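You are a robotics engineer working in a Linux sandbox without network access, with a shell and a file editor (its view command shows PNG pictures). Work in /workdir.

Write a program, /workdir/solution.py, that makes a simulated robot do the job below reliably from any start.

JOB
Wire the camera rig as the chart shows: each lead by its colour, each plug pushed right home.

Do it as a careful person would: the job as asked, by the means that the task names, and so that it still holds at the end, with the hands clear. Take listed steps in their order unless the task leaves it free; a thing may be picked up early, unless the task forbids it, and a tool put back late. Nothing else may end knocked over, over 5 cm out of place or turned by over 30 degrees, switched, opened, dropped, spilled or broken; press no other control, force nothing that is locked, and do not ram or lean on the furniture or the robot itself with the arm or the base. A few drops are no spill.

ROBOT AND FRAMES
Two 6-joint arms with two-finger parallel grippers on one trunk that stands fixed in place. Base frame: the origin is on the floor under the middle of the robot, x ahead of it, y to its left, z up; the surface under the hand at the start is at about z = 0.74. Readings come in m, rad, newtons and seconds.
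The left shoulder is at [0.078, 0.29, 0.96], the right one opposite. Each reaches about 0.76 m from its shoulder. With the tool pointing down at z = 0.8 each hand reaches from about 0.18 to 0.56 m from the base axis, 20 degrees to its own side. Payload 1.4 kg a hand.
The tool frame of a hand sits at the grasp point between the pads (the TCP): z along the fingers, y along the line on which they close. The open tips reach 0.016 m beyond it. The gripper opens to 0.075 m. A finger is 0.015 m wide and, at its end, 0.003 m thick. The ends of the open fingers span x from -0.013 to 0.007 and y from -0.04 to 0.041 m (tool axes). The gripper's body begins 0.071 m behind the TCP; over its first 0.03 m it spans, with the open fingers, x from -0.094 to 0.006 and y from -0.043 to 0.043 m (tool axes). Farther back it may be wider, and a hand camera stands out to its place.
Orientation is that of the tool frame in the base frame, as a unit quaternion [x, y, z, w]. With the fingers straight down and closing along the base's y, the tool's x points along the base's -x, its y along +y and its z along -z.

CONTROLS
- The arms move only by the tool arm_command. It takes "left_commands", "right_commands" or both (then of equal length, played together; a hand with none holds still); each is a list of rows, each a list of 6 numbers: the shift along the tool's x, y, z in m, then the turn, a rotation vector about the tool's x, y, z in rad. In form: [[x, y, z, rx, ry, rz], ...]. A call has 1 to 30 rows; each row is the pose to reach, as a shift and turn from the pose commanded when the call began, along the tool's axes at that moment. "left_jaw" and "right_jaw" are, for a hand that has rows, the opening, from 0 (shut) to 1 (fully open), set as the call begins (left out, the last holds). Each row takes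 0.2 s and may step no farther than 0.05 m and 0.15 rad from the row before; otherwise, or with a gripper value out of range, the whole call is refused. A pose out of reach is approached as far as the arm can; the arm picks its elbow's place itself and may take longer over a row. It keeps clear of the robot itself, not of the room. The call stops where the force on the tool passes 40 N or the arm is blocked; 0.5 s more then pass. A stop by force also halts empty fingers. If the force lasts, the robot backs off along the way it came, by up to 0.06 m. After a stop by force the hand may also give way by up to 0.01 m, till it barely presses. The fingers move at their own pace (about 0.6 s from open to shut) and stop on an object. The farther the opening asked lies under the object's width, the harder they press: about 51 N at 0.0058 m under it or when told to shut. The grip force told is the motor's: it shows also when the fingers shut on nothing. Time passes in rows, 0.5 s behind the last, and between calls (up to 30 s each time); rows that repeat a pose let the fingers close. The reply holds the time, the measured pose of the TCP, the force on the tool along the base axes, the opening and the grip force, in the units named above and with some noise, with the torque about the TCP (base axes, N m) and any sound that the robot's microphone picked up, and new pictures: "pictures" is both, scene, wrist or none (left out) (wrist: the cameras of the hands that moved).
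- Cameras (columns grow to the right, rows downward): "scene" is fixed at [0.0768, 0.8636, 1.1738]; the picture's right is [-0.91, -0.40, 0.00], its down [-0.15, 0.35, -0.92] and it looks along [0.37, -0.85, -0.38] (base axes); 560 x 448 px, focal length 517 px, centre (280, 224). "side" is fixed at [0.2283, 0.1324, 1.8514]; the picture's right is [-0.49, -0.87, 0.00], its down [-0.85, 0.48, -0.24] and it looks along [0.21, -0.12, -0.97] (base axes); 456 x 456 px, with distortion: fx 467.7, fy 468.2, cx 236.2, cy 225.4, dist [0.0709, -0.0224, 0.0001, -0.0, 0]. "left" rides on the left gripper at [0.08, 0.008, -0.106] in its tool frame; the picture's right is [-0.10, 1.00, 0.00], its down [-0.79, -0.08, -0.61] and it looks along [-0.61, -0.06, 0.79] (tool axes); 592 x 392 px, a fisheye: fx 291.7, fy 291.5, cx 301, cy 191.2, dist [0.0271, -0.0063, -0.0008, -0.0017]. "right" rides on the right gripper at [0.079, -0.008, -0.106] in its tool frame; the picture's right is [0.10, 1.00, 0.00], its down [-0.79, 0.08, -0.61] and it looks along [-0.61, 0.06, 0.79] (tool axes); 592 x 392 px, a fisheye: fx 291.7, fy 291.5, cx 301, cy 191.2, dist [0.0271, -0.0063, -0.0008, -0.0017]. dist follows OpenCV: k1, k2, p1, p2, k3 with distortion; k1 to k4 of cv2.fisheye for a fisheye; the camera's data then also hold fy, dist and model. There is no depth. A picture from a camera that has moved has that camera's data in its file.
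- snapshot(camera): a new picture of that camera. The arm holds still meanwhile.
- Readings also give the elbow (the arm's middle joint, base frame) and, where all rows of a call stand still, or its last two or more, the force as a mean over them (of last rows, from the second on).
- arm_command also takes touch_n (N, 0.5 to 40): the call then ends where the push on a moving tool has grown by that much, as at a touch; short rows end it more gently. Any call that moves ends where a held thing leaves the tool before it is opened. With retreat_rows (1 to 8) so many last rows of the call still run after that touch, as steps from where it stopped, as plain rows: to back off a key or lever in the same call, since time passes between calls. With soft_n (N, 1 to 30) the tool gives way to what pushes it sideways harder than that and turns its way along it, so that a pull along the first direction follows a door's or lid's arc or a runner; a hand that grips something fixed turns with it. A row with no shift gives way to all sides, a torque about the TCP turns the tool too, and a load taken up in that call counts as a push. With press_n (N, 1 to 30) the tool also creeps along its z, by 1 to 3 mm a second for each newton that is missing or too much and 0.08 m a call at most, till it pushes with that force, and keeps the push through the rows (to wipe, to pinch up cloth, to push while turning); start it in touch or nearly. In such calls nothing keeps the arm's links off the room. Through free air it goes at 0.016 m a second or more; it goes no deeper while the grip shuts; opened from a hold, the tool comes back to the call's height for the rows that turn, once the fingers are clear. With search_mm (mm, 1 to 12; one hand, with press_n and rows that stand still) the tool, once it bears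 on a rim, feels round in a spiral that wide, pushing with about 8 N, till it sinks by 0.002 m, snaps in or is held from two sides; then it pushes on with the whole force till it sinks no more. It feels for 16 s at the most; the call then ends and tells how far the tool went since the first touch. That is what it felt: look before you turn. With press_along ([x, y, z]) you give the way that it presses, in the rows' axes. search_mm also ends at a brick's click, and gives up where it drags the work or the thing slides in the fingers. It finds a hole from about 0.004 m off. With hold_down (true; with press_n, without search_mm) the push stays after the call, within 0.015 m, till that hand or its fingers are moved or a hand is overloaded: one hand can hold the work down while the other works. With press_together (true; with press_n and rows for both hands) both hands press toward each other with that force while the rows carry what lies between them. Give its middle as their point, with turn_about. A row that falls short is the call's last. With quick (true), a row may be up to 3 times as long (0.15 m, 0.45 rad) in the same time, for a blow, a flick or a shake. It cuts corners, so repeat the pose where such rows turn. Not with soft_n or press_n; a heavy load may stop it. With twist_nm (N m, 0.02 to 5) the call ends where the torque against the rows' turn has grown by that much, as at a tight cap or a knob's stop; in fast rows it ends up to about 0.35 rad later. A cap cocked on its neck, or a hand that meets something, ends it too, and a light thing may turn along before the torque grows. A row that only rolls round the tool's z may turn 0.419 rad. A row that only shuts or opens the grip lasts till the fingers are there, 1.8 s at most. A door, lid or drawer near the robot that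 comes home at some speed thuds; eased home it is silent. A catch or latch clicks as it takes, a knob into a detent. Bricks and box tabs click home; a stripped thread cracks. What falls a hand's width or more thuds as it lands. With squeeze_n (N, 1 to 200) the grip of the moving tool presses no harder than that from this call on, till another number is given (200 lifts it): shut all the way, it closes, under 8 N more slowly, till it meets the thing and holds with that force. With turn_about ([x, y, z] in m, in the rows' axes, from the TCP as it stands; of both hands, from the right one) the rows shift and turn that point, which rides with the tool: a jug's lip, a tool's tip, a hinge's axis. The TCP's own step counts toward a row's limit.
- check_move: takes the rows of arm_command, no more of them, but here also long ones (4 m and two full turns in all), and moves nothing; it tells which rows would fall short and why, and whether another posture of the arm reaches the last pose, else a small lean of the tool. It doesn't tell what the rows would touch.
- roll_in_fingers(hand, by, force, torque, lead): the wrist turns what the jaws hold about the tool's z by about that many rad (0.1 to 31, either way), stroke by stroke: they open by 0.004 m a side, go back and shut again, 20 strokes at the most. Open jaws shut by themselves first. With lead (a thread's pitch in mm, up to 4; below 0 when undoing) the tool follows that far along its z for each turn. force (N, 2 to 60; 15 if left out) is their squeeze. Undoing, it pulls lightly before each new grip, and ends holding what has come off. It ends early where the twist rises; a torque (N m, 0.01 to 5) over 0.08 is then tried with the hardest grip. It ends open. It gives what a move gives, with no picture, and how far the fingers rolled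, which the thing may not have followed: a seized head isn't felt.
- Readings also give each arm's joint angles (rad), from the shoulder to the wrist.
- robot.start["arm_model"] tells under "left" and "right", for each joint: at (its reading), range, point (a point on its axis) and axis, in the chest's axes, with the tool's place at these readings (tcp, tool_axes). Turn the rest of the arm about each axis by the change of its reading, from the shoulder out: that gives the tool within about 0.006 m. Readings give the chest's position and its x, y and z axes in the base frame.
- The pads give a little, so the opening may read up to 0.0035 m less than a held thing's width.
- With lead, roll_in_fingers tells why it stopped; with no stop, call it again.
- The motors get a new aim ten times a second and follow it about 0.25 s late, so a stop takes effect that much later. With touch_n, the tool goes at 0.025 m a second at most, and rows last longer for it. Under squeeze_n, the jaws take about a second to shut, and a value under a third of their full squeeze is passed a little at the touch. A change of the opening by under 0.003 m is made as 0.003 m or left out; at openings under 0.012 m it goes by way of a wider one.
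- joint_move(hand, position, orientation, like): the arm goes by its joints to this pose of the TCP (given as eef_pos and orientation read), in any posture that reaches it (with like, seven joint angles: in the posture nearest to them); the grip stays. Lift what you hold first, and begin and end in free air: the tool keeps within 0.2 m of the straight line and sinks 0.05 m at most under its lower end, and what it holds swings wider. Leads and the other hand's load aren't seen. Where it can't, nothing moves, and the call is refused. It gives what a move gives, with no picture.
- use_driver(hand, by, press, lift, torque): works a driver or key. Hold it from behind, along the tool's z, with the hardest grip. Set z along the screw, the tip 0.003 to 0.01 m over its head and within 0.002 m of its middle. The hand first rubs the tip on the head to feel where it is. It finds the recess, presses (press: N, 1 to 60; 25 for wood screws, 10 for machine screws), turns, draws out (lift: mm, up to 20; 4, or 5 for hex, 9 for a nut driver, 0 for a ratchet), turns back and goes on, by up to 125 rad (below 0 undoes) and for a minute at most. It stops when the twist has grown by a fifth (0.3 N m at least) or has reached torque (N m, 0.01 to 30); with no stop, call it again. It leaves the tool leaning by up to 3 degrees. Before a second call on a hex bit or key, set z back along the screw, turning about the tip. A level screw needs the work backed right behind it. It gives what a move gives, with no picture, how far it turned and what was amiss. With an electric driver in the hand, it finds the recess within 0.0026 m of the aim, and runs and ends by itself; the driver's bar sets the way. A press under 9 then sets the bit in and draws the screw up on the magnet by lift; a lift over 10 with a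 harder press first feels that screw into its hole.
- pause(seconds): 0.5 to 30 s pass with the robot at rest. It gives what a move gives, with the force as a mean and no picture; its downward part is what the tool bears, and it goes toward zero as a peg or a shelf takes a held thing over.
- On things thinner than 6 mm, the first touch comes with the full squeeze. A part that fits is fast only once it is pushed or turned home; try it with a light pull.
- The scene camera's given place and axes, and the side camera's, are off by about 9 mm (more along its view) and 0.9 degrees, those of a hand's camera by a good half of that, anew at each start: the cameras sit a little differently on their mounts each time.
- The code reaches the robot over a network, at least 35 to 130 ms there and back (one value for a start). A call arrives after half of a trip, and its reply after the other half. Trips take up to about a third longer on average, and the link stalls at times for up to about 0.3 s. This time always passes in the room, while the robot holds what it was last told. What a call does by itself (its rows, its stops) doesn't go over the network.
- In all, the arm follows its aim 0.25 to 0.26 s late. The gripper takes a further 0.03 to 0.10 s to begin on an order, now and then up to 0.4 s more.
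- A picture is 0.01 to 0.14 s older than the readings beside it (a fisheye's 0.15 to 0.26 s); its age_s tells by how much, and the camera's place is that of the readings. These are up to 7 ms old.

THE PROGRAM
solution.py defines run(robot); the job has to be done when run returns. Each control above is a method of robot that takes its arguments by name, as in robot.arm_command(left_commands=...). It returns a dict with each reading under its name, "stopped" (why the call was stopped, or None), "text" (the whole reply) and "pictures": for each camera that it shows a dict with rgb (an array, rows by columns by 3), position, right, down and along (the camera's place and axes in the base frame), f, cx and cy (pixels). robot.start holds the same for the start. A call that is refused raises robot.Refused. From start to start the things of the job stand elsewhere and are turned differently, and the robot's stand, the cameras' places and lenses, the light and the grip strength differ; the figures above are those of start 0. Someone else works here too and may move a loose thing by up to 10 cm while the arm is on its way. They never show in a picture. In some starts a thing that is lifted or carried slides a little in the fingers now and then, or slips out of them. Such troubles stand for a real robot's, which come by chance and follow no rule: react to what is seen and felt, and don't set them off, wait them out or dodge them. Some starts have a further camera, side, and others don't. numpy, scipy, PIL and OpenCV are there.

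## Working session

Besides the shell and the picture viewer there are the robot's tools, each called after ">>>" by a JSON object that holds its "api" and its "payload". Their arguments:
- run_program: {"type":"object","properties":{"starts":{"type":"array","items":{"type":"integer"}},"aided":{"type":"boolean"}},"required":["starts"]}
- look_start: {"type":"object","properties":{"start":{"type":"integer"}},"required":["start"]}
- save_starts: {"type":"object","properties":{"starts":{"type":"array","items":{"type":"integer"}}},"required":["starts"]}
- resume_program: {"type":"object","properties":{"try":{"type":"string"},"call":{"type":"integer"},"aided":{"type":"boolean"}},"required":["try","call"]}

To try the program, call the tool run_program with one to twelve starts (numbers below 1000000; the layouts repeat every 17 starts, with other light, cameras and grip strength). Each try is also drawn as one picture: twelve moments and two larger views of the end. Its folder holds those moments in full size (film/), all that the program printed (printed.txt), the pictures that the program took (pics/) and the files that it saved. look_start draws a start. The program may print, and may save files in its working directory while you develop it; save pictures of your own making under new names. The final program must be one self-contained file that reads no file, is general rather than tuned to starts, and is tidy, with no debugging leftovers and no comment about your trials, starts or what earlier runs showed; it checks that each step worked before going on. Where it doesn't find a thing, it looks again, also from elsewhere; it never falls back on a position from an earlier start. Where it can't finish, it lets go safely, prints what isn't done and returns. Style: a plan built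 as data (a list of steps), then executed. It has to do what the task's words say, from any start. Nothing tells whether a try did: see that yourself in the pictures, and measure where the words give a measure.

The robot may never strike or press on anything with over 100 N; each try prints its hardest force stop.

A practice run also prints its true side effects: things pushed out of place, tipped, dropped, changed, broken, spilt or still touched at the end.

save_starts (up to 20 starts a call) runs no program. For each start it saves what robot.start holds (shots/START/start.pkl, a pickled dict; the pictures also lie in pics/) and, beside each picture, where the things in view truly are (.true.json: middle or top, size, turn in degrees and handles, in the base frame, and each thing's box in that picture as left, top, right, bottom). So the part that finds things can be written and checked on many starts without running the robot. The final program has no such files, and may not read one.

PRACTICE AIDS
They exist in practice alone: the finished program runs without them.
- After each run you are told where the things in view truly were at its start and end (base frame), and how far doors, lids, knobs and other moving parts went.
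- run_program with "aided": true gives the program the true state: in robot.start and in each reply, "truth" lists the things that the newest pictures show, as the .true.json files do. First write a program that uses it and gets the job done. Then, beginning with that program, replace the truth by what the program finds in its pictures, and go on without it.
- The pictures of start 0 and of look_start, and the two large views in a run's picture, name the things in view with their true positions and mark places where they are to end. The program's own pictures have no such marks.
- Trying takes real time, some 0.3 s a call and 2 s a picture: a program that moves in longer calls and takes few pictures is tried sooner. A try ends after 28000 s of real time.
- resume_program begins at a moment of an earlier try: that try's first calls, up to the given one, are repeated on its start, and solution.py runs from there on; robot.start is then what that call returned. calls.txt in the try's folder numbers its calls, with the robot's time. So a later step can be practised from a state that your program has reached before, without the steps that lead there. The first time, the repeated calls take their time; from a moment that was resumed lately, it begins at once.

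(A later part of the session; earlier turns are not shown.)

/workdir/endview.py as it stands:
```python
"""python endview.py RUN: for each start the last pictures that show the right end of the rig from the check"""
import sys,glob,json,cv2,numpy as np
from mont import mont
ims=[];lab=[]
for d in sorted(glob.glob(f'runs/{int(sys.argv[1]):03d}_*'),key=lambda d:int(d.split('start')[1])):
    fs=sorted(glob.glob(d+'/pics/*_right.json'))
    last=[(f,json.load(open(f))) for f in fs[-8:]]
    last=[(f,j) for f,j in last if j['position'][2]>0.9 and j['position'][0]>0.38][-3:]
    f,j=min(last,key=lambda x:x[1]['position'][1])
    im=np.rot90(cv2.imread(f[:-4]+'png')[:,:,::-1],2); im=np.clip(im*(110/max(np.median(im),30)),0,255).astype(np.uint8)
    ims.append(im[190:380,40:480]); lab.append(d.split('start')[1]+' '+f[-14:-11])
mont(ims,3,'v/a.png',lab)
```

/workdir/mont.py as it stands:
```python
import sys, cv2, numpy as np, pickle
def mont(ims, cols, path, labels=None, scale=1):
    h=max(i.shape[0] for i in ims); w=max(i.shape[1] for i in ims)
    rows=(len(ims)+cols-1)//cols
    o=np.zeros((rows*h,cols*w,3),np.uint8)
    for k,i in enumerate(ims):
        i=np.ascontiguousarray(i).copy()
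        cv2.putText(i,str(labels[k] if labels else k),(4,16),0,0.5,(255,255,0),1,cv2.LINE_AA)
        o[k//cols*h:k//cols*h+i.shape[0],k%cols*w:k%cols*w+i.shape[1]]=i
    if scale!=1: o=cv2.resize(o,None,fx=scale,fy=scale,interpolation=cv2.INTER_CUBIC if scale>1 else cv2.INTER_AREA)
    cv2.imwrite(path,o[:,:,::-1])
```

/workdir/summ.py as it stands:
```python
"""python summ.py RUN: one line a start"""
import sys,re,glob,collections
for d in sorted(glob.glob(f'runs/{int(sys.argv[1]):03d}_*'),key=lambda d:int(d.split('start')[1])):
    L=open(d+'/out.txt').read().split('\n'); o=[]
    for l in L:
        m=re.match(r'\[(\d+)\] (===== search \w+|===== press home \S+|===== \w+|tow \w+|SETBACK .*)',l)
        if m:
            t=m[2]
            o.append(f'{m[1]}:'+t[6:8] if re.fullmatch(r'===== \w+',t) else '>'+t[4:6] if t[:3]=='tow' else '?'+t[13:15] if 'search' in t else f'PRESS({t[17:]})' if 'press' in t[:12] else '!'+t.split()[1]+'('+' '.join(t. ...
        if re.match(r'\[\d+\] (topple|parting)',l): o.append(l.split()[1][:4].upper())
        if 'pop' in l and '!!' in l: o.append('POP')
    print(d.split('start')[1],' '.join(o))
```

```bash
cd /workdir && cp job.py old/job42.py && python summ.py 42 && python endview.py 42
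```

```text
205 20:or 34:or >or 45:or 59:bl 73:bl >bl 84:bl 99:pu 119:ye >pu 130:ye >gr 141:ye >gr 152:ye 171:pu 187:ye 201:gr >re 212:gr 226:gr 240:re >re 251:re 265:re 279:wh 294:wh
210 20:or 34:or 51:bl >bl 62:bl 76:bl 90:pu >ye 101:pu 119:pu 134:ye >gr 145:ye >gr 156:ye 173:ye >gr 186:ye >ye 197:ye >gr ?ye 214:ye >ye 226:ye 240:gr >gr 251:gr >re 262:gr >re 273:gr 288:gr 302:re 316:re 330:wh 345:wh
214 20:or >bl 32:or 46:or 60:bl 75:bl >pu 86:bl >pu PART 97:bl >pu PART 108:bl >bl 119:bl >pu 130:bl 144:pu 159:pu 176:ye 192:ye 206:gr 220:gr 234:re >re 245:re 259:re 273:wh 288:wh
215 20:or >bl 31:or >or 42:or 56:or 70:bl >pu 81:bl 95:bl 113:pu >ye 126:pu >ye 137:pu 155:pu >ye PART PART 169:pu 186:ye 208:ye 225:gr >re 236:gr >gr 248:gr 282:gr 304:re 318:re >wh 329:re >wh 340:re 354:wh 369:wh
222 20:or 34:or >or 45:or 59:bl 76:bl >bl 87:bl 102:pu 118:ye >pu 131:ye >pu 142:ye >gr 153:ye >gr 164:ye >ye 177:ye 202:pu 218:ye 232:gr >re 243:gr 257:gr 271:re >re 282:re 296:re 310:wh 325:wh
227 20:or 34:or 48:bl 62:bl >bl PART 73:bl 90:pu >ye 101:pu 115:pu 131:ye >gr 142:ye >gr 153:ye 170:ye >gr 183:ye >ye 194:ye >gr ?ye 218:ye >ye 229:ye 244:gr >gr 255:gr >re 266:gr >re 277:gr >gr 288:gr >gr 299:gr 314:gr 331:re 345:re 359:wh 375:wh
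239 20:or 34:or >or 45:or 59:bl 73:bl >bl 84:bl 99:pu 116:ye >pu 129:ye >pu 140:ye >pu 151:ye >gr 162:ye >gr 174:ye >ye 187:ye 203:pu 221:ye >ye 232:ye 247:gr >re 258:gr 272:gr 286:re >re 297:re 314:re 337:wh 352:wh
244 20:or 34:or >bl 46:or 60:bl 78:bl >bl 89:bl 103:pu >ye 114:pu 131:pu 150:ye >gr 162:ye >gr 173:ye 192:ye >gr 203:ye >gr 214:ye >ye 225:ye >gr 236:ye >ye 247:ye >gr 258:ye >ye 269:ye >gr 280:ye >ye 291:ye 305:gr >re 316:gr >re 327:gr >gr 338:gr 353:gr 367:re 381:re 395:wh 410:wh
256 20:or 34:or >or 45:or 59:bl 73:bl >bl 84:bl 99:pu 116:ye >pu 129:ye >pu 140:ye >gr 151:ye >gr 163:ye >ye 176:ye 195:pu 211:ye 225:gr >re 236:gr 250:gr 264:re >re 275:re 289:re 306:wh 322:wh
261 20:or 34:or 48:bl 62:bl >bl PART 74:bl 88:pu >ye 99:pu 113:pu 129:ye >gr 140:ye >gr 151:ye 167:ye >gr 180:ye >ye 191:ye >gr ?ye 208:ye >ye 220:ye 234:gr >re 245:gr >re 256:gr 271:gr 288:re 302:re 316:wh 331:wh
273 20:or 35:or >or 46:or 60:bl 74:bl >bl 85:bl 100:pu 117:ye >pu 130:ye >pu 143:ye >pu 157:ye >gr 168:ye >gr 179:ye >ye 192:ye 211:pu 228:ye 251:gr >re 262:gr 276:gr 290:re >re 301:re 315:re 329:wh 344:wh
278 20:or 37:or 52:bl 69:bl >bl 80:bl 94:pu >ye 105:pu 122:pu 140:ye >gr 151:ye >gr 162:ye 182:ye >gr 195:ye >ye 206:ye >gr 217:ye >ye 230:ye 245:gr >re 256:gr >re 267:gr 282:gr 296:re 310:re 324:wh 340:wh
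```

View /workdir/v/a.png

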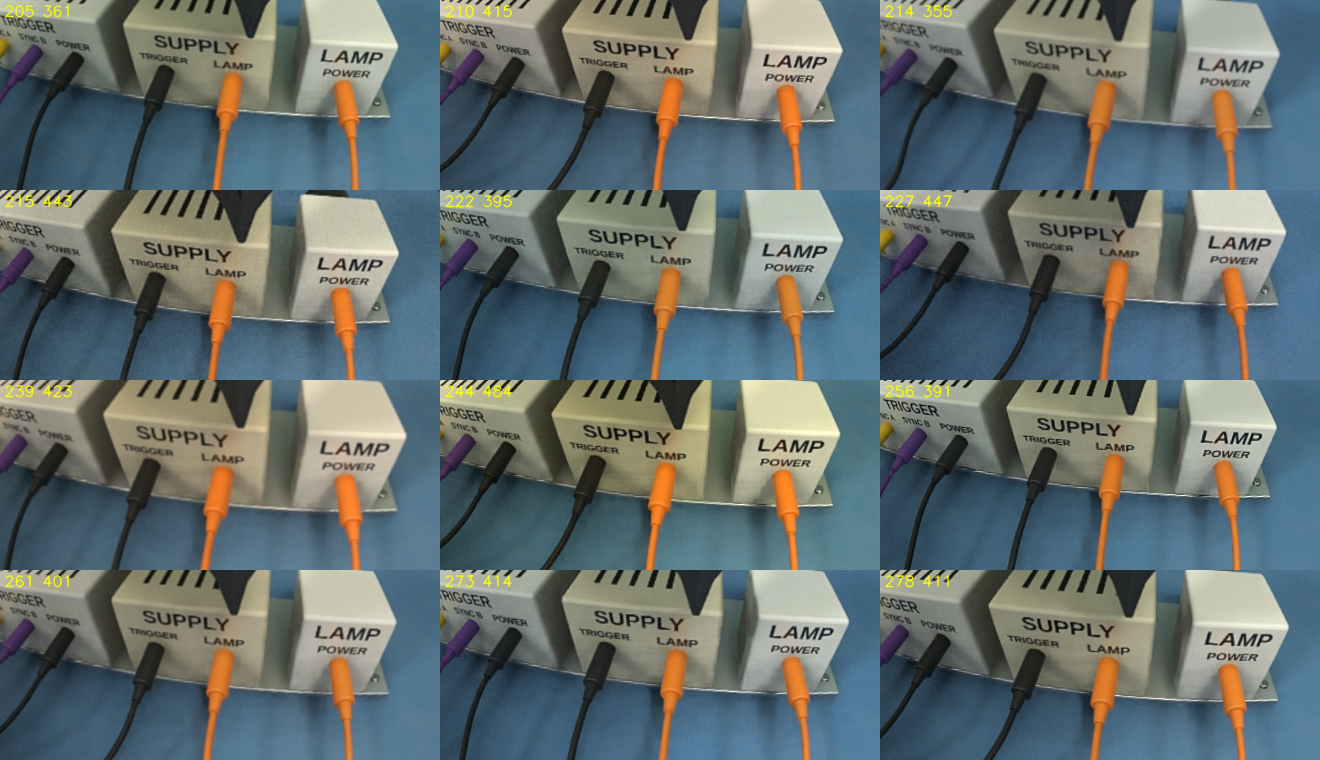

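>>> {"api": "run_program", "payload": {"starts": [306,308,309,310,311,313,314,315,318,319,320,321]}}

```text
start 306: the program ran to its end; ended at 647 s after 268 calls; force stops 0; side effects: none; picture: runs/043_start306/film.png
truly, at the start (base frame, m): white lead middle [0.351, 0.457, 0.743]; white plug middle [0.471, 0.444, 0.747], turned -108.0 degrees; white plug middle [0.456, 0.397, 0.747], turned -108.0 degrees; red lead middle [0.331, 0.251, 0.743]; red plug middle [0.441, 0.293, 0.746], turned -80.0 degrees; red plug middle [0.45, 0.243, 0.746], turned -80.0 degrees; green lead middle [0.268, 0.178, 0.743]; green plug middle [0.388, 0.183, 0.746], turned -98.0 degrees; green plug middle [0.379, 0.135, 0.746], turned -101.0 degrees; yellow lead middle [0.364, 0.003, 0.744]; yellow plug middle [0.484, 0.027, 0.746], turned -90.0 degrees; yellow plug middle [0.48, -0.022, 0.746], turned -91.0 degrees; purple lead middle [0.342, -0.049, 0.744]; purple plug middle [0.461, -0.072, 0.746], turned -108.0 degrees; purple plug middle [0.441, -0.117, 0.746], turned -114.0 degrees; black lead middle [0.289, -0.21, 0.743]
truly, at the end (base frame, m): white lead middle [0.41, 0.339, 0.762]; white plug middle [0.525, 0.385, 0.781], turned -90.0 degrees; white plug middle [0.525, 0.295, 0.782], turned -90.0 degrees; red lead middle [0.411, 0.181, 0.762]; red plug middle [0.523, 0.245, 0.781], turned -90.0 degrees; red plug middle [0.523, 0.121, 0.781], turned -90.0 degrees; green lead middle [0.416, 0.105, 0.763]; green plug middle [0.523, 0.195, 0.782], turned -90.0 degrees; green plug middle [0.523, 0.016, 0.781], turned -90.0 degrees; yellow lead middle [0.416, -0.01, 0.761]; yellow plug middle [0.525, 0.079, 0.781], turned -89.0 degrees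; yellow plug middle [0.525, -0.098, 0.781], turned -90.0 degrees; purple lead middle [0.411, -0.083, 0.762]; purple plug middle [0.525, -0.026, 0.781], turned -90.0 degrees; purple plug middle [0.525, -0.143, 0.781], turned -90.0 degrees; black lead middle [0.409, -0.228, 0.761]
268 calls 0 setbacks; All plugs are in.

start 308: the program ran to its end; ended at 730 s after 289 calls; force stops 0; side effects: none; picture: runs/043_start308/film.png
truly, at the start (base frame, m): white lead middle [0.387, 0.411, 0.743]; white plug middle [0.5, 0.453, 0.747], turned -82.0 degrees; white plug middle [0.507, 0.403, 0.747], turned -82.0 degrees; red lead middle [0.385, 0.229, 0.743]; red plug middle [0.494, 0.276, 0.746], turned -79.0 degrees; red plug middle [0.504, 0.227, 0.746], turned -79.0 degrees; green lead middle [0.327, 0.121, 0.743]; green plug middle [0.437, 0.165, 0.746], turned -80.0 degrees; green plug middle [0.446, 0.116, 0.746], turned -80.0 degrees; yellow lead middle [0.298, -0.025, 0.743]; yellow plug middle [0.408, 0.027, 0.746], turned -76.0 degrees; yellow plug middle [0.419, -0.021, 0.746], turned -76.0 degrees; purple lead middle [0.295, -0.126, 0.744]; purple plug middle [0.394, -0.053, 0.746], turned -68.0 degrees; purple plug middle [0.421, -0.131, 0.747], turned -76.0 degrees; black lead middle [0.368, -0.185, 0.743]
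truly, at the end (base frame, m): white lead middle [0.41, 0.339, 0.761]; white plug middle [0.525, 0.385, 0.781], turned -90.0 degrees; white plug middle [0.525, 0.295, 0.781], turned -90.0 degrees; red lead middle [0.411, 0.182, 0.762]; red plug middle [0.523, 0.245, 0.781], turned -90.0 degrees; red plug middle [0.523, 0.121, 0.781], turned -90.0 degrees; green lead middle [0.416, 0.105, 0.761]; green plug middle [0.523, 0.195, 0.781], turned -90.0 degrees; green plug middle [0.523, 0.016, 0.78], turned -90.0 degrees; yellow lead middle [0.416, -0.01, 0.762]; yellow plug middle [0.525, 0.079, 0.781], turned -90.0 degrees; yellow plug middle [0.525, -0.098, 0.781], turned -90.0 degrees; purple lead middle [0.411, -0.086, 0.762]; purple plug middle [0.525, -0.026, 0.781], turned -90.0 degrees; purple plug middle [0.525, -0.143, 0.781], turned -90.0 degrees; black lead middle [0.409, -0.228, 0.761]
289 calls 0 setbacks; All plugs are in.

start 309: the program ran to its end; ended at 718 s after 292 calls; force stops 0; side effects: none; picture: runs/043_start309/film.png
truly, at the start (base frame, m): white lead middle [0.296, 0.477, 0.743]; white plug middle [0.416, 0.478, 0.747], turned -102.0 degrees; white plug middle [0.406, 0.429, 0.747], turned -102.0 degrees; red lead middle [0.3, 0.362, 0.743]; red plug middle [0.422, 0.348, 0.746], turned -105.0 degrees; red plug middle [0.398, 0.301, 0.746], turned -105.0 degrees; green lead middle [0.322, 0.276, 0.743]; green plug middle [0.435, 0.237, 0.746], turned -113.0 degrees; green plug middle [0.409, 0.197, 0.746], turned -124.0 degrees; yellow lead middle [0.332, 0.142, 0.743]; yellow plug middle [0.453, 0.139, 0.746], turned -103.0 degrees; yellow plug middle [0.441, 0.091, 0.746], turned -103.0 degrees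; purple lead middle [0.295, -0.014, 0.743]; purple plug middle [0.416, -0.023, 0.746], turned -106.0 degrees; purple plug middle [0.402, -0.071, 0.746], turned -106.0 degrees; black lead middle [0.391, -0.118, 0.743]
truly, at the end (base frame, m): white lead middle [0.41, 0.438, 0.762]; white plug middle [0.525, 0.485, 0.781], turned -90.0 degrees; white plug middle [0.525, 0.395, 0.781], turned -90.0 degrees; red lead middle [0.411, 0.282, 0.763]; red plug middle [0.523, 0.345, 0.781], turned -90.0 degrees; red plug middle [0.523, 0.221, 0.782], turned -90.0 degrees; green lead middle [0.416, 0.205, 0.762]; green plug middle [0.523, 0.295, 0.781], turned -90.0 degrees; green plug middle [0.523, 0.116, 0.781], turned -90.0 degrees; yellow lead middle [0.416, 0.089, 0.762]; yellow plug middle [0.525, 0.179, 0.781], turned -90.0 degrees; yellow plug middle [0.525, 0.002, 0.781], turned -90.0 degrees; purple lead middle [0.411, 0.016, 0.761]; purple plug middle [0.526, 0.074, 0.781], turned -90.0 degrees; purple plug middle [0.525, -0.043, 0.781], turned -90.0 degrees; black lead middle [0.409, -0.129, 0.76]
292 calls 1 setbacks; All plugs are in.

start 310: the program ran to its end; ended at 959 s after 359 calls; force stops 0; side effects: none; picture: runs/043_start310/film.png
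truly, at the start (base frame, m): white lead middle [0.302, 0.376, 0.743]; white plug middle [0.422, 0.372, 0.747], turned -103.0 degrees; white plug middle [0.411, 0.324, 0.747], turned -105.0 degrees; red lead middle [0.355, 0.296, 0.743]; red plug middle [0.472, 0.271, 0.746], turned -115.0 degrees; red plug middle [0.451, 0.226, 0.746], turned -115.0 degrees; green lead middle [0.384, 0.157, 0.743]; green plug middle [0.503, 0.152, 0.746], turned -105.0 degrees; green plug middle [0.49, 0.103, 0.746], turned -105.0 degrees; yellow lead middle [0.377, -0.041, 0.743]; yellow plug middle [0.474, 0.031, 0.746], turned -65.0 degrees; yellow plug middle [0.496, -0.014, 0.746], turned -66.0 degrees; purple lead middle [0.308, -0.127, 0.745]; purple plug middle [0.428, -0.135, 0.746], turned 88.0 degrees; purple plug middle [0.409, -0.177, 0.747], turned 57.0 degrees; black lead middle [0.279, -0.226, 0.743]
truly, at the end (base frame, m): white lead middle [0.41, 0.339, 0.763]; white plug middle [0.525, 0.385, 0.782], turned -90.0 degrees; white plug middle [0.525, 0.295, 0.782], turned -90.0 degrees; red lead middle [0.411, 0.182, 0.762]; red plug middle [0.523, 0.245, 0.781], turned -90.0 degrees; red plug middle [0.523, 0.121, 0.781], turned -90.0 degrees; green lead middle [0.416, 0.105, 0.762]; green plug middle [0.523, 0.195, 0.781], turned -90.0 degrees; green plug middle [0.523, 0.016, 0.781], turned -90.0 degrees; yellow lead middle [0.416, -0.012, 0.763]; yellow plug middle [0.525, 0.079, 0.781], turned -90.0 degrees; yellow plug middle [0.525, -0.098, 0.781], turned -90.0 degrees; purple lead middle [0.423, -0.084, 0.765]; purple plug middle [0.525, -0.026, 0.781], turned 90.0 degrees; purple plug middle [0.525, -0.143, 0.781], turned 90.0 degrees; black lead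 middle [0.409, -0.229, 0.761]
359 calls 1 setbacks; All plugs are in.

start 311: the program ran to its end; ended at 781 s after 312 calls; force stops 0; side effects: none; picture: runs/043_start311/film.png
truly, at the start (base frame, m): white lead middle [0.332, 0.391, 0.743]; white plug middle [0.446, 0.351, 0.747], turned -121.0 degrees; white plug middle [0.42, 0.308, 0.747], turned -121.0 degrees; red lead middle [0.382, 0.144, 0.745]; red plug middle [0.459, 0.236, 0.746], turned -53.0 degrees; red plug middle [0.487, 0.195, 0.746], turned -52.0 degrees; green lead middle [0.358, 0.105, 0.743]; green plug middle [0.48, 0.1, 0.746], turned -101.0 degrees; green plug middle [0.465, 0.068, 0.746], turned -94.0 degrees; yellow lead middle [0.305, -0.049, 0.743]; yellow plug middle [0.411, 0.011, 0.746], turned -72.0 degrees; yellow plug middle [0.426, -0.037, 0.746], turned -72.0 degrees; purple lead middle [0.394, -0.079, 0.743]; purple plug middle [0.511, -0.037, 0.746], turned -95.0 degrees; purple plug middle [0.507, -0.087, 0.746], turned -95.0 degrees; black lead middle [0.313, -0.25, 0.743]
truly, at the end (base frame, m): white lead middle [0.41, 0.338, 0.761]; white plug middle [0.525, 0.385, 0.781], turned -90.0 degrees; white plug middle [0.525, 0.295, 0.781], turned -90.0 degrees; red lead middle [0.411, 0.182, 0.763]; red plug middle [0.523, 0.245, 0.781], turned -90.0 degrees; red plug middle [0.523, 0.121, 0.781], turned -90.0 degrees; green lead middle [0.416, 0.105, 0.762]; green plug middle [0.523, 0.195, 0.781], turned -90.0 degrees; green plug middle [0.523, 0.016, 0.781], turned -90.0 degrees; yellow lead middle [0.416, -0.011, 0.762]; yellow plug middle [0.526, 0.079, 0.781], turned -90.0 degrees; yellow plug middle [0.525, -0.098,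 0.781], turned -90.0 degrees; purple lead middle [0.413, -0.101, 0.762]; purple plug middle [0.525, -0.026, 0.781], turned -90.0 degrees; purple plug middle [0.525, -0.143, 0.781], turned -90.0 degrees; black lead middle [0.409, -0.229, 0.76]
312 calls 0 setbacks; All plugs are in.

start 313: the program ran to its end; ended at 622 s after 245 calls; force stops 1, the hardest at 40 N; side effects: none; picture: runs/043_start313/film.png
truly, at the start (base frame, m): white lead middle [0.373, 0.436, 0.743]; white plug middle [0.492, 0.458, 0.747], turned -91.0 degrees; white plug middle [0.49, 0.408, 0.747], turned -91.0 degrees; red lead middle [0.328, 0.264, 0.743]; red plug middle [0.447, 0.263, 0.746], turned -103.0 degrees; red plug middle [0.435, 0.214, 0.746], turned -103.0 degrees; green lead middle [0.306, 0.144, 0.743]; green plug middle [0.425, 0.147, 0.746], turned -101.0 degrees; green plug middle [0.416, 0.098, 0.746], turned -101.0 degrees; yellow lead middle [0.267, -0.03, 0.743]; yellow plug middle [0.366, 0.039, 0.746], turned -67.0 degrees; yellow plug middle [0.386, -0.007, 0.746], turned -67.0 degrees; purple lead middle [0.293, -0.13, 0.743]; purple plug middle [0.4, -0.074, 0.746], turned -74.0 degrees; purple plug middle [0.414, -0.123, 0.746], turned -74.0 degrees; black lead middle [0.345, -0.228, 0.743]
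truly, at the end (base frame, m): white lead middle [0.41, 0.339, 0.762]; white plug middle [0.525, 0.385, 0.781], turned -90.0 degrees; white plug middle [0.525, 0.295, 0.781], turned -90.0 degrees; red lead middle [0.411, 0.182, 0.762]; red plug middle [0.523, 0.245, 0.781], turned -90.0 degrees; red plug middle [0.523, 0.121, 0.781], turned -90.0 degrees; green lead middle [0.416, 0.104, 0.761]; green plug middle [0.523, 0.195, 0.781], turned -90.0 degrees; green plug middle [0.523, 0.016, 0.78], turned -90.0 degrees; yellow lead middle [0.416, -0.011, 0.762]; yellow plug middle [0.525, 0.079, 0.781], turned -90.0 degrees; yellow plug middle [0.525, -0.098, 0.781], turned -90.0 degrees; purple lead middle [0.411, -0.086, 0.762]; purple plug middle [0.525, -0.026, 0.781], turned -90.0 degrees; purple plug middle [0.525, -0.143, 0.781], turned -90.0 degrees; black lead middle [0.409, -0.228, 0.761]
245 calls 0 setbacks; All plugs are in.

start 314: the program ran to its end; ended at 710 s after 283 calls; force stops 0; side effects: none; picture: runs/043_start314/film.png
truly, at the start (base frame, m): white lead middle [0.39, 0.445, 0.743]; white plug middle [0.511, 0.448, 0.747], turned -101.0 degrees; white plug middle [0.501, 0.399, 0.747], turned -101.0 degrees; red lead middle [0.303, 0.25, 0.744]; red plug middle [0.422, 0.28, 0.746], turned -85.0 degrees; red plug middle [0.416, 0.237, 0.746], turned -83.0 degrees; green lead middle [0.362, 0.211, 0.743]; green plug middle [0.48, 0.178, 0.746], turned -120.0 degrees; green plug middle [0.45, 0.136, 0.746], turned -108.0 degrees; yellow lead middle [0.327, 0.005, 0.744]; yellow plug middle [0.447, 0.042, 0.746], turned -82.0 degrees; yellow plug middle [0.442, -0.011, 0.746], turned -83.0 degrees; purple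 lead middle [0.315, -0.054, 0.744]; purple plug middle [0.433, -0.05, 0.746], turned -101.0 degrees; purple plug middle [0.429, -0.101, 0.746], turned -100.0 degrees; black lead middle [0.291, -0.33, 0.743]
truly, at the end (base frame, m): white lead middle [0.41, 0.339, 0.762]; white plug middle [0.525, 0.385, 0.781], turned -90.0 degrees; white plug middle [0.525, 0.295, 0.782], turned -90.0 degrees; red lead middle [0.411, 0.182, 0.761]; red plug middle [0.523, 0.245, 0.781], turned -90.0 degrees; red plug middle [0.523, 0.121, 0.781], turned -90.0 degrees; green lead middle [0.416, 0.105, 0.762]; green plug middle [0.523, 0.195, 0.781], turned -90.0 degrees; green plug middle [0.523, 0.016, 0.781], turned -90.0 degrees; yellow lead middle [0.416, -0.017, 0.764]; yellow plug middle [0.525, 0.079, 0.781], turned -90.0 degrees; yellow plug middle [0.525, -0.098, 0.781], turned -90.0 degrees; purple lead middle [0.419, -0.09, 0.763]; purple plug middle [0.525, -0.026, 0.781], turned -90.0 degrees; purple plug middle [0.525, -0.143, 0.781], turned -90.0 degrees; black lead middle [0.409, -0.229, 0.761]
283 calls 0 setbacks; All plugs are in.

start 315: the program ran to its end; ended at 664 s after 266 calls; force stops 0; side effects: none; picture: runs/043_start315/film.png
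truly, at the start (base frame, m): white lead middle [0.37, 0.228, 0.744]; white plug middle [0.472, 0.293, 0.747], turned -71.0 degrees; white plug middle [0.489, 0.246, 0.747], turned -70.0 degrees; red lead middle [0.387, 0.188, 0.743]; red plug middle [0.509, 0.192, 0.746], turned -103.0 degrees; red plug middle [0.493, 0.142, 0.746], turned -97.0 degrees; green lead middle [0.332, 0.078, 0.743]; green plug middle [0.449, 0.053, 0.746], turned -114.0 degrees; green plug middle [0.429, 0.008, 0.746], turned -114.0 degrees; yellow lead middle [0.285, -0.032, 0.743]; yellow plug middle [0.404, -0.053, 0.746], turned -112.0 degrees; yellow plug middle [0.386, -0.099, 0.746], turned -112.0 degrees; purple lead middle [0.371, -0.128, 0.743]; purple plug middle [0.491, -0.143, 0.746], turned -110.0 degrees; purple plug middle [0.474, -0.19, 0.746], turned -110.0 degrees; black lead middle [0.371, -0.327, 0.743]
truly, at the end (base frame, m): white lead middle [0.419, 0.206, 0.764]; white plug middle [0.525, 0.285, 0.782], turned -90.0 degrees; white plug middle [0.525, 0.195, 0.781], turned -90.0 degrees; red lead middle [0.413, 0.098, 0.763]; red plug middle [0.523, 0.145, 0.781], turned -90.0 degrees; red plug middle [0.523, 0.021, 0.781], turned -90.0 degrees; green lead middle [0.416, 0.005, 0.761]; green plug middle [0.523, 0.095, 0.78], turned -90.0 degrees; green plug middle [0.523, -0.084, 0.781], turned -90.0 degrees; yellow lead middle [0.416, -0.11, 0.762]; yellow plug middle [0.525, -0.021, 0.781], turned -90.0 degrees; yellow plug middle [0.525, -0.198, 0.781], turned -90.0 degrees; purple lead middle [0.411, -0.187, 0.761]; purple plug middle [0.525, -0.126, 0.781], turned -90.0 degrees; purple plug middle [0.525, -0.243, 0.781], turned -90.0 degrees; black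 lead middle [0.409, -0.328, 0.762]
266 calls 0 setbacks; All plugs are in.

start 318: the program ran to its end; ended at 857 s after 347 calls; force stops 0; side effects: none; picture: runs/043_start318/film.png
truly, at the start (base frame, m): white lead middle [0.372, 0.363, 0.744]; white plug middle [0.464, 0.441, 0.747], turned -62.0 degrees; white plug middle [0.487, 0.397, 0.747], turned -62.0 degrees; red lead middle [0.39, 0.282, 0.743]; red plug middle [0.509, 0.282, 0.746], turned -102.0 degrees; red plug middle [0.498, 0.233, 0.746], turned -103.0 degrees; green lead middle [0.389, 0.105, 0.743]; green plug middle [0.502, 0.142, 0.746], turned -84.0 degrees; green plug middle [0.507, 0.092, 0.746], turned -84.0 degrees; yellow lead middle [0.326, -0.054, 0.743]; yellow plug middle [0.43, 0.008, 0.746], turned -71.0 degrees; yellow plug middle [0.446, -0.039, 0.746], turned -71.0 degrees; purple lead middle [0.307, -0.135, 0.743]; purple plug middle [0.422, -0.096, 0.746], turned -83.0 degrees; purple plug middle [0.428, -0.146, 0.746], turned -83.0 degrees; black lead middle [0.387, -0.27, 0.743]
truly, at the end (base frame, m): white lead middle [0.41, 0.339, 0.762]; white plug middle [0.525, 0.385, 0.781], turned -90.0 degrees; white plug middle [0.525, 0.295, 0.781], turned -90.0 degrees; red lead middle [0.411, 0.182, 0.762]; red plug middle [0.523, 0.245, 0.781], turned -90.0 degrees; red plug middle [0.523, 0.121, 0.781], turned -90.0 degrees; green lead middle [0.416, 0.105, 0.762]; green plug middle [0.523, 0.195, 0.781], turned -90.0 degrees; green plug middle [0.523, 0.016, 0.781], turned -90.0 degrees; yellow lead middle [0.416, -0.01, 0.762]; yellow plug middle [0.525, 0.079, 0.781], turned -90.0 degrees; yellow plug middle [0.525, -0.098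, 0.781], turned -90.0 degrees; purple lead middle [0.411, -0.085, 0.761]; purple plug middle [0.525, -0.026, 0.781], turned -90.0 degrees; purple plug middle [0.525, -0.143, 0.781], turned -90.0 degrees; black lead middle [0.409, -0.219, 0.761]
347 calls 0 setbacks; All plugs are in.

start 319: the program ran to its end; ended at 596 s after 235 calls; force stops 0; side effects: none; picture: runs/043_start319/film.png
truly, at the start (base frame, m): white lead middle [0.38, 0.423, 0.743]; white plug middle [0.501, 0.428, 0.747], turned -99.0 degrees; white plug middle [0.493, 0.379, 0.747], turned -99.0 degrees; red lead middle [0.324, 0.153, 0.743]; red plug middle [0.4, 0.245, 0.746], turned -52.0 degrees; red plug middle [0.431, 0.206, 0.746], turned -51.0 degrees; green lead middle [0.309, 0.151, 0.745]; green plug middle [0.429, 0.151, 0.746], turned -101.0 degrees; green plug middle [0.416, 0.104, 0.746], turned -101.0 degrees; yellow lead middle [0.358, 0.046, 0.743]; yellow plug middle [0.478, 0.058, 0.746], turned -96.0 degrees; yellow plug middle [0.473, 0.008, 0.746], turned -96.0 degrees; purple lead middle [0.301, -0.109, 0.743]; purple plug middle [0.408, -0.051, 0.746], turned -73.0 degrees; purple plug middle [0.422, -0.099, 0.746], turned -73.0 degrees; black lead middle [0.376, -0.296, 0.743]
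truly, at the end (base frame, m): white lead middle [0.41, 0.339, 0.762]; white plug middle [0.525, 0.385, 0.782], turned -90.0 degrees; white plug middle [0.525, 0.295, 0.781], turned -90.0 degrees; red lead middle [0.411, 0.182, 0.762]; red plug middle [0.523, 0.245, 0.781], turned -90.0 degrees; red plug middle [0.523, 0.121, 0.781], turned -90.0 degrees; green lead middle [0.416, 0.105, 0.761]; green plug middle [0.523, 0.195, 0.781], turned -90.0 degrees; green plug middle [0.523, 0.016, 0.78], turned -90.0 degrees; yellow lead middle [0.416, -0.011, 0.761]; yellow plug middle [0.525, 0.079, 0.781], turned -90.0 degrees; yellow plug middle [0.525, -0.098, 0.781], turned -90.0 degrees; purple lead middle [0.411, -0.086, 0.761]; purple plug middle [0.525, -0.026, 0.781], turned -90.0 degrees; purple plug middle [0.525, -0.143, 0.781], turned -90.0 degrees; black lead middle [0.409, -0.229, 0.761]
235 calls 0 setbacks; All plugs are in.

start 320: the program ran to its end; ended at 684 s after 273 calls; force stops 0; side effects: none; picture: runs/043_start320/film.png
truly, at the start (base frame, m): white lead middle [0.393, 0.365, 0.743]; white plug middle [0.481, 0.448, 0.747], turned -59.0 degrees; white plug middle [0.507, 0.406, 0.747], turned -59.0 degrees; red lead middle [0.341, 0.201, 0.744]; red plug middle [0.425, 0.286, 0.746], turned -55.0 degrees; red plug middle [0.449, 0.244, 0.746], turned -60.0 degrees; green lead middle [0.294, 0.115, 0.744]; green plug middle [0.406, 0.137, 0.746], turned -94.0 degrees; green plug middle [0.414, 0.092, 0.746], turned -88.0 degrees; yellow lead middle [0.388, 0.044, 0.744]; yellow plug middle [0.498, 0.097, 0.746], turned -80.0 degrees; yellow plug middle [0.507, 0.047, 0.746], turned -80.0 degrees; purple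 lead middle [0.364, -0.015, 0.743]; purple plug middle [0.485, -0.019, 0.746], turned -104.0 degrees; purple plug middle [0.473, -0.067, 0.746], turned -104.0 degrees; black lead middle [0.364, -0.19, 0.743]
truly, at the end (base frame, m): white lead middle [0.41, 0.339, 0.761]; white plug middle [0.525, 0.385, 0.781], turned -90.0 degrees; white plug middle [0.525, 0.295, 0.78], turned -90.0 degrees; red lead middle [0.411, 0.179, 0.761]; red plug middle [0.523, 0.245, 0.781], turned -90.0 degrees; red plug middle [0.523, 0.121, 0.781], turned -90.0 degrees; green lead middle [0.416, 0.106, 0.763]; green plug middle [0.523, 0.195, 0.781], turned -90.0 degrees; green plug middle [0.523, 0.016, 0.781], turned -90.0 degrees; yellow lead middle [0.416, -0.014, 0.761]; yellow plug middle [0.525, 0.079, 0.781], turned -90.0 degrees; yellow plug middle [0.525, -0.098, 0.781], turned -90.0 degrees; purple lead middle [0.411, -0.085, 0.761]; purple plug middle [0.525, -0.026, 0.781], turned -90.0 degrees; purple plug middle [0.525, -0.143, 0.781], turned -90.0 degrees; black lead middle [0.409, -0.228, 0.761]
273 calls 0 setbacks; All plugs are in.

start 321: the program ran to its end; ended at 724 s after 284 calls; force stops 0; side effects: none; picture: runs/043_start321/film.png
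truly, at the start (base frame, m): white lead middle [0.344, 0.366, 0.743]; white plug middle [0.461, 0.397, 0.747], turned -87.0 degrees; white plug middle [0.463, 0.347, 0.747], turned -87.0 degrees; red lead middle [0.331, 0.252, 0.743]; red plug middle [0.449, 0.264, 0.746], turned -96.0 degrees; red plug middle [0.443, 0.215, 0.746], turned -96.0 degrees; green lead middle [0.307, 0.123, 0.743]; green plug middle [0.429, 0.135, 0.746], turned -93.0 degrees; green plug middle [0.416, 0.089, 0.746], turned -96.0 degrees; yellow lead middle [0.319, 0.056, 0.744]; yellow plug middle [0.432, 0.021, 0.746], turned -118.0 degrees; yellow plug middle [0.413, -0.025, 0.746], turned -121.0 degrees; purple lead middle [0.387, -0.077, 0.743]; purple plug middle [0.508, -0.069, 0.746], turned -98.0 degrees; purple plug middle [0.501, -0.118, 0.746], turned -98.0 degrees; black lead middle [0.279, -0.179, 0.743]
truly, at the end (base frame, m): white lead middle [0.41, 0.339, 0.761]; white plug middle [0.525, 0.385, 0.781], turned -90.0 degrees; white plug middle [0.525, 0.295, 0.781], turned -90.0 degrees; red lead middle [0.411, 0.182, 0.762]; red plug middle [0.523, 0.245, 0.781], turned -90.0 degrees; red plug middle [0.523, 0.121, 0.781], turned -90.0 degrees; green lead middle [0.416, 0.104, 0.762]; green plug middle [0.523, 0.195, 0.781], turned -90.0 degrees; green plug middle [0.523, 0.016, 0.781], turned -90.0 degrees; yellow lead middle [0.416, -0.01, 0.762]; yellow plug middle [0.525, 0.079, 0.781], turned -90.0 degrees; yellow plug middle [0.525, -0.098, 0.781], turned -90.0 degrees; purple lead middle [0.411, -0.085, 0.761]; purple plug middle [0.525, -0.026, 0.781], turned -90.0 degrees; purple plug middle [0.525, -0.143, 0.781], turned -90.0 degrees; black lead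 middle [0.409, -0.228, 0.761]
284 calls 0 setbacks; All plugs are in.
```

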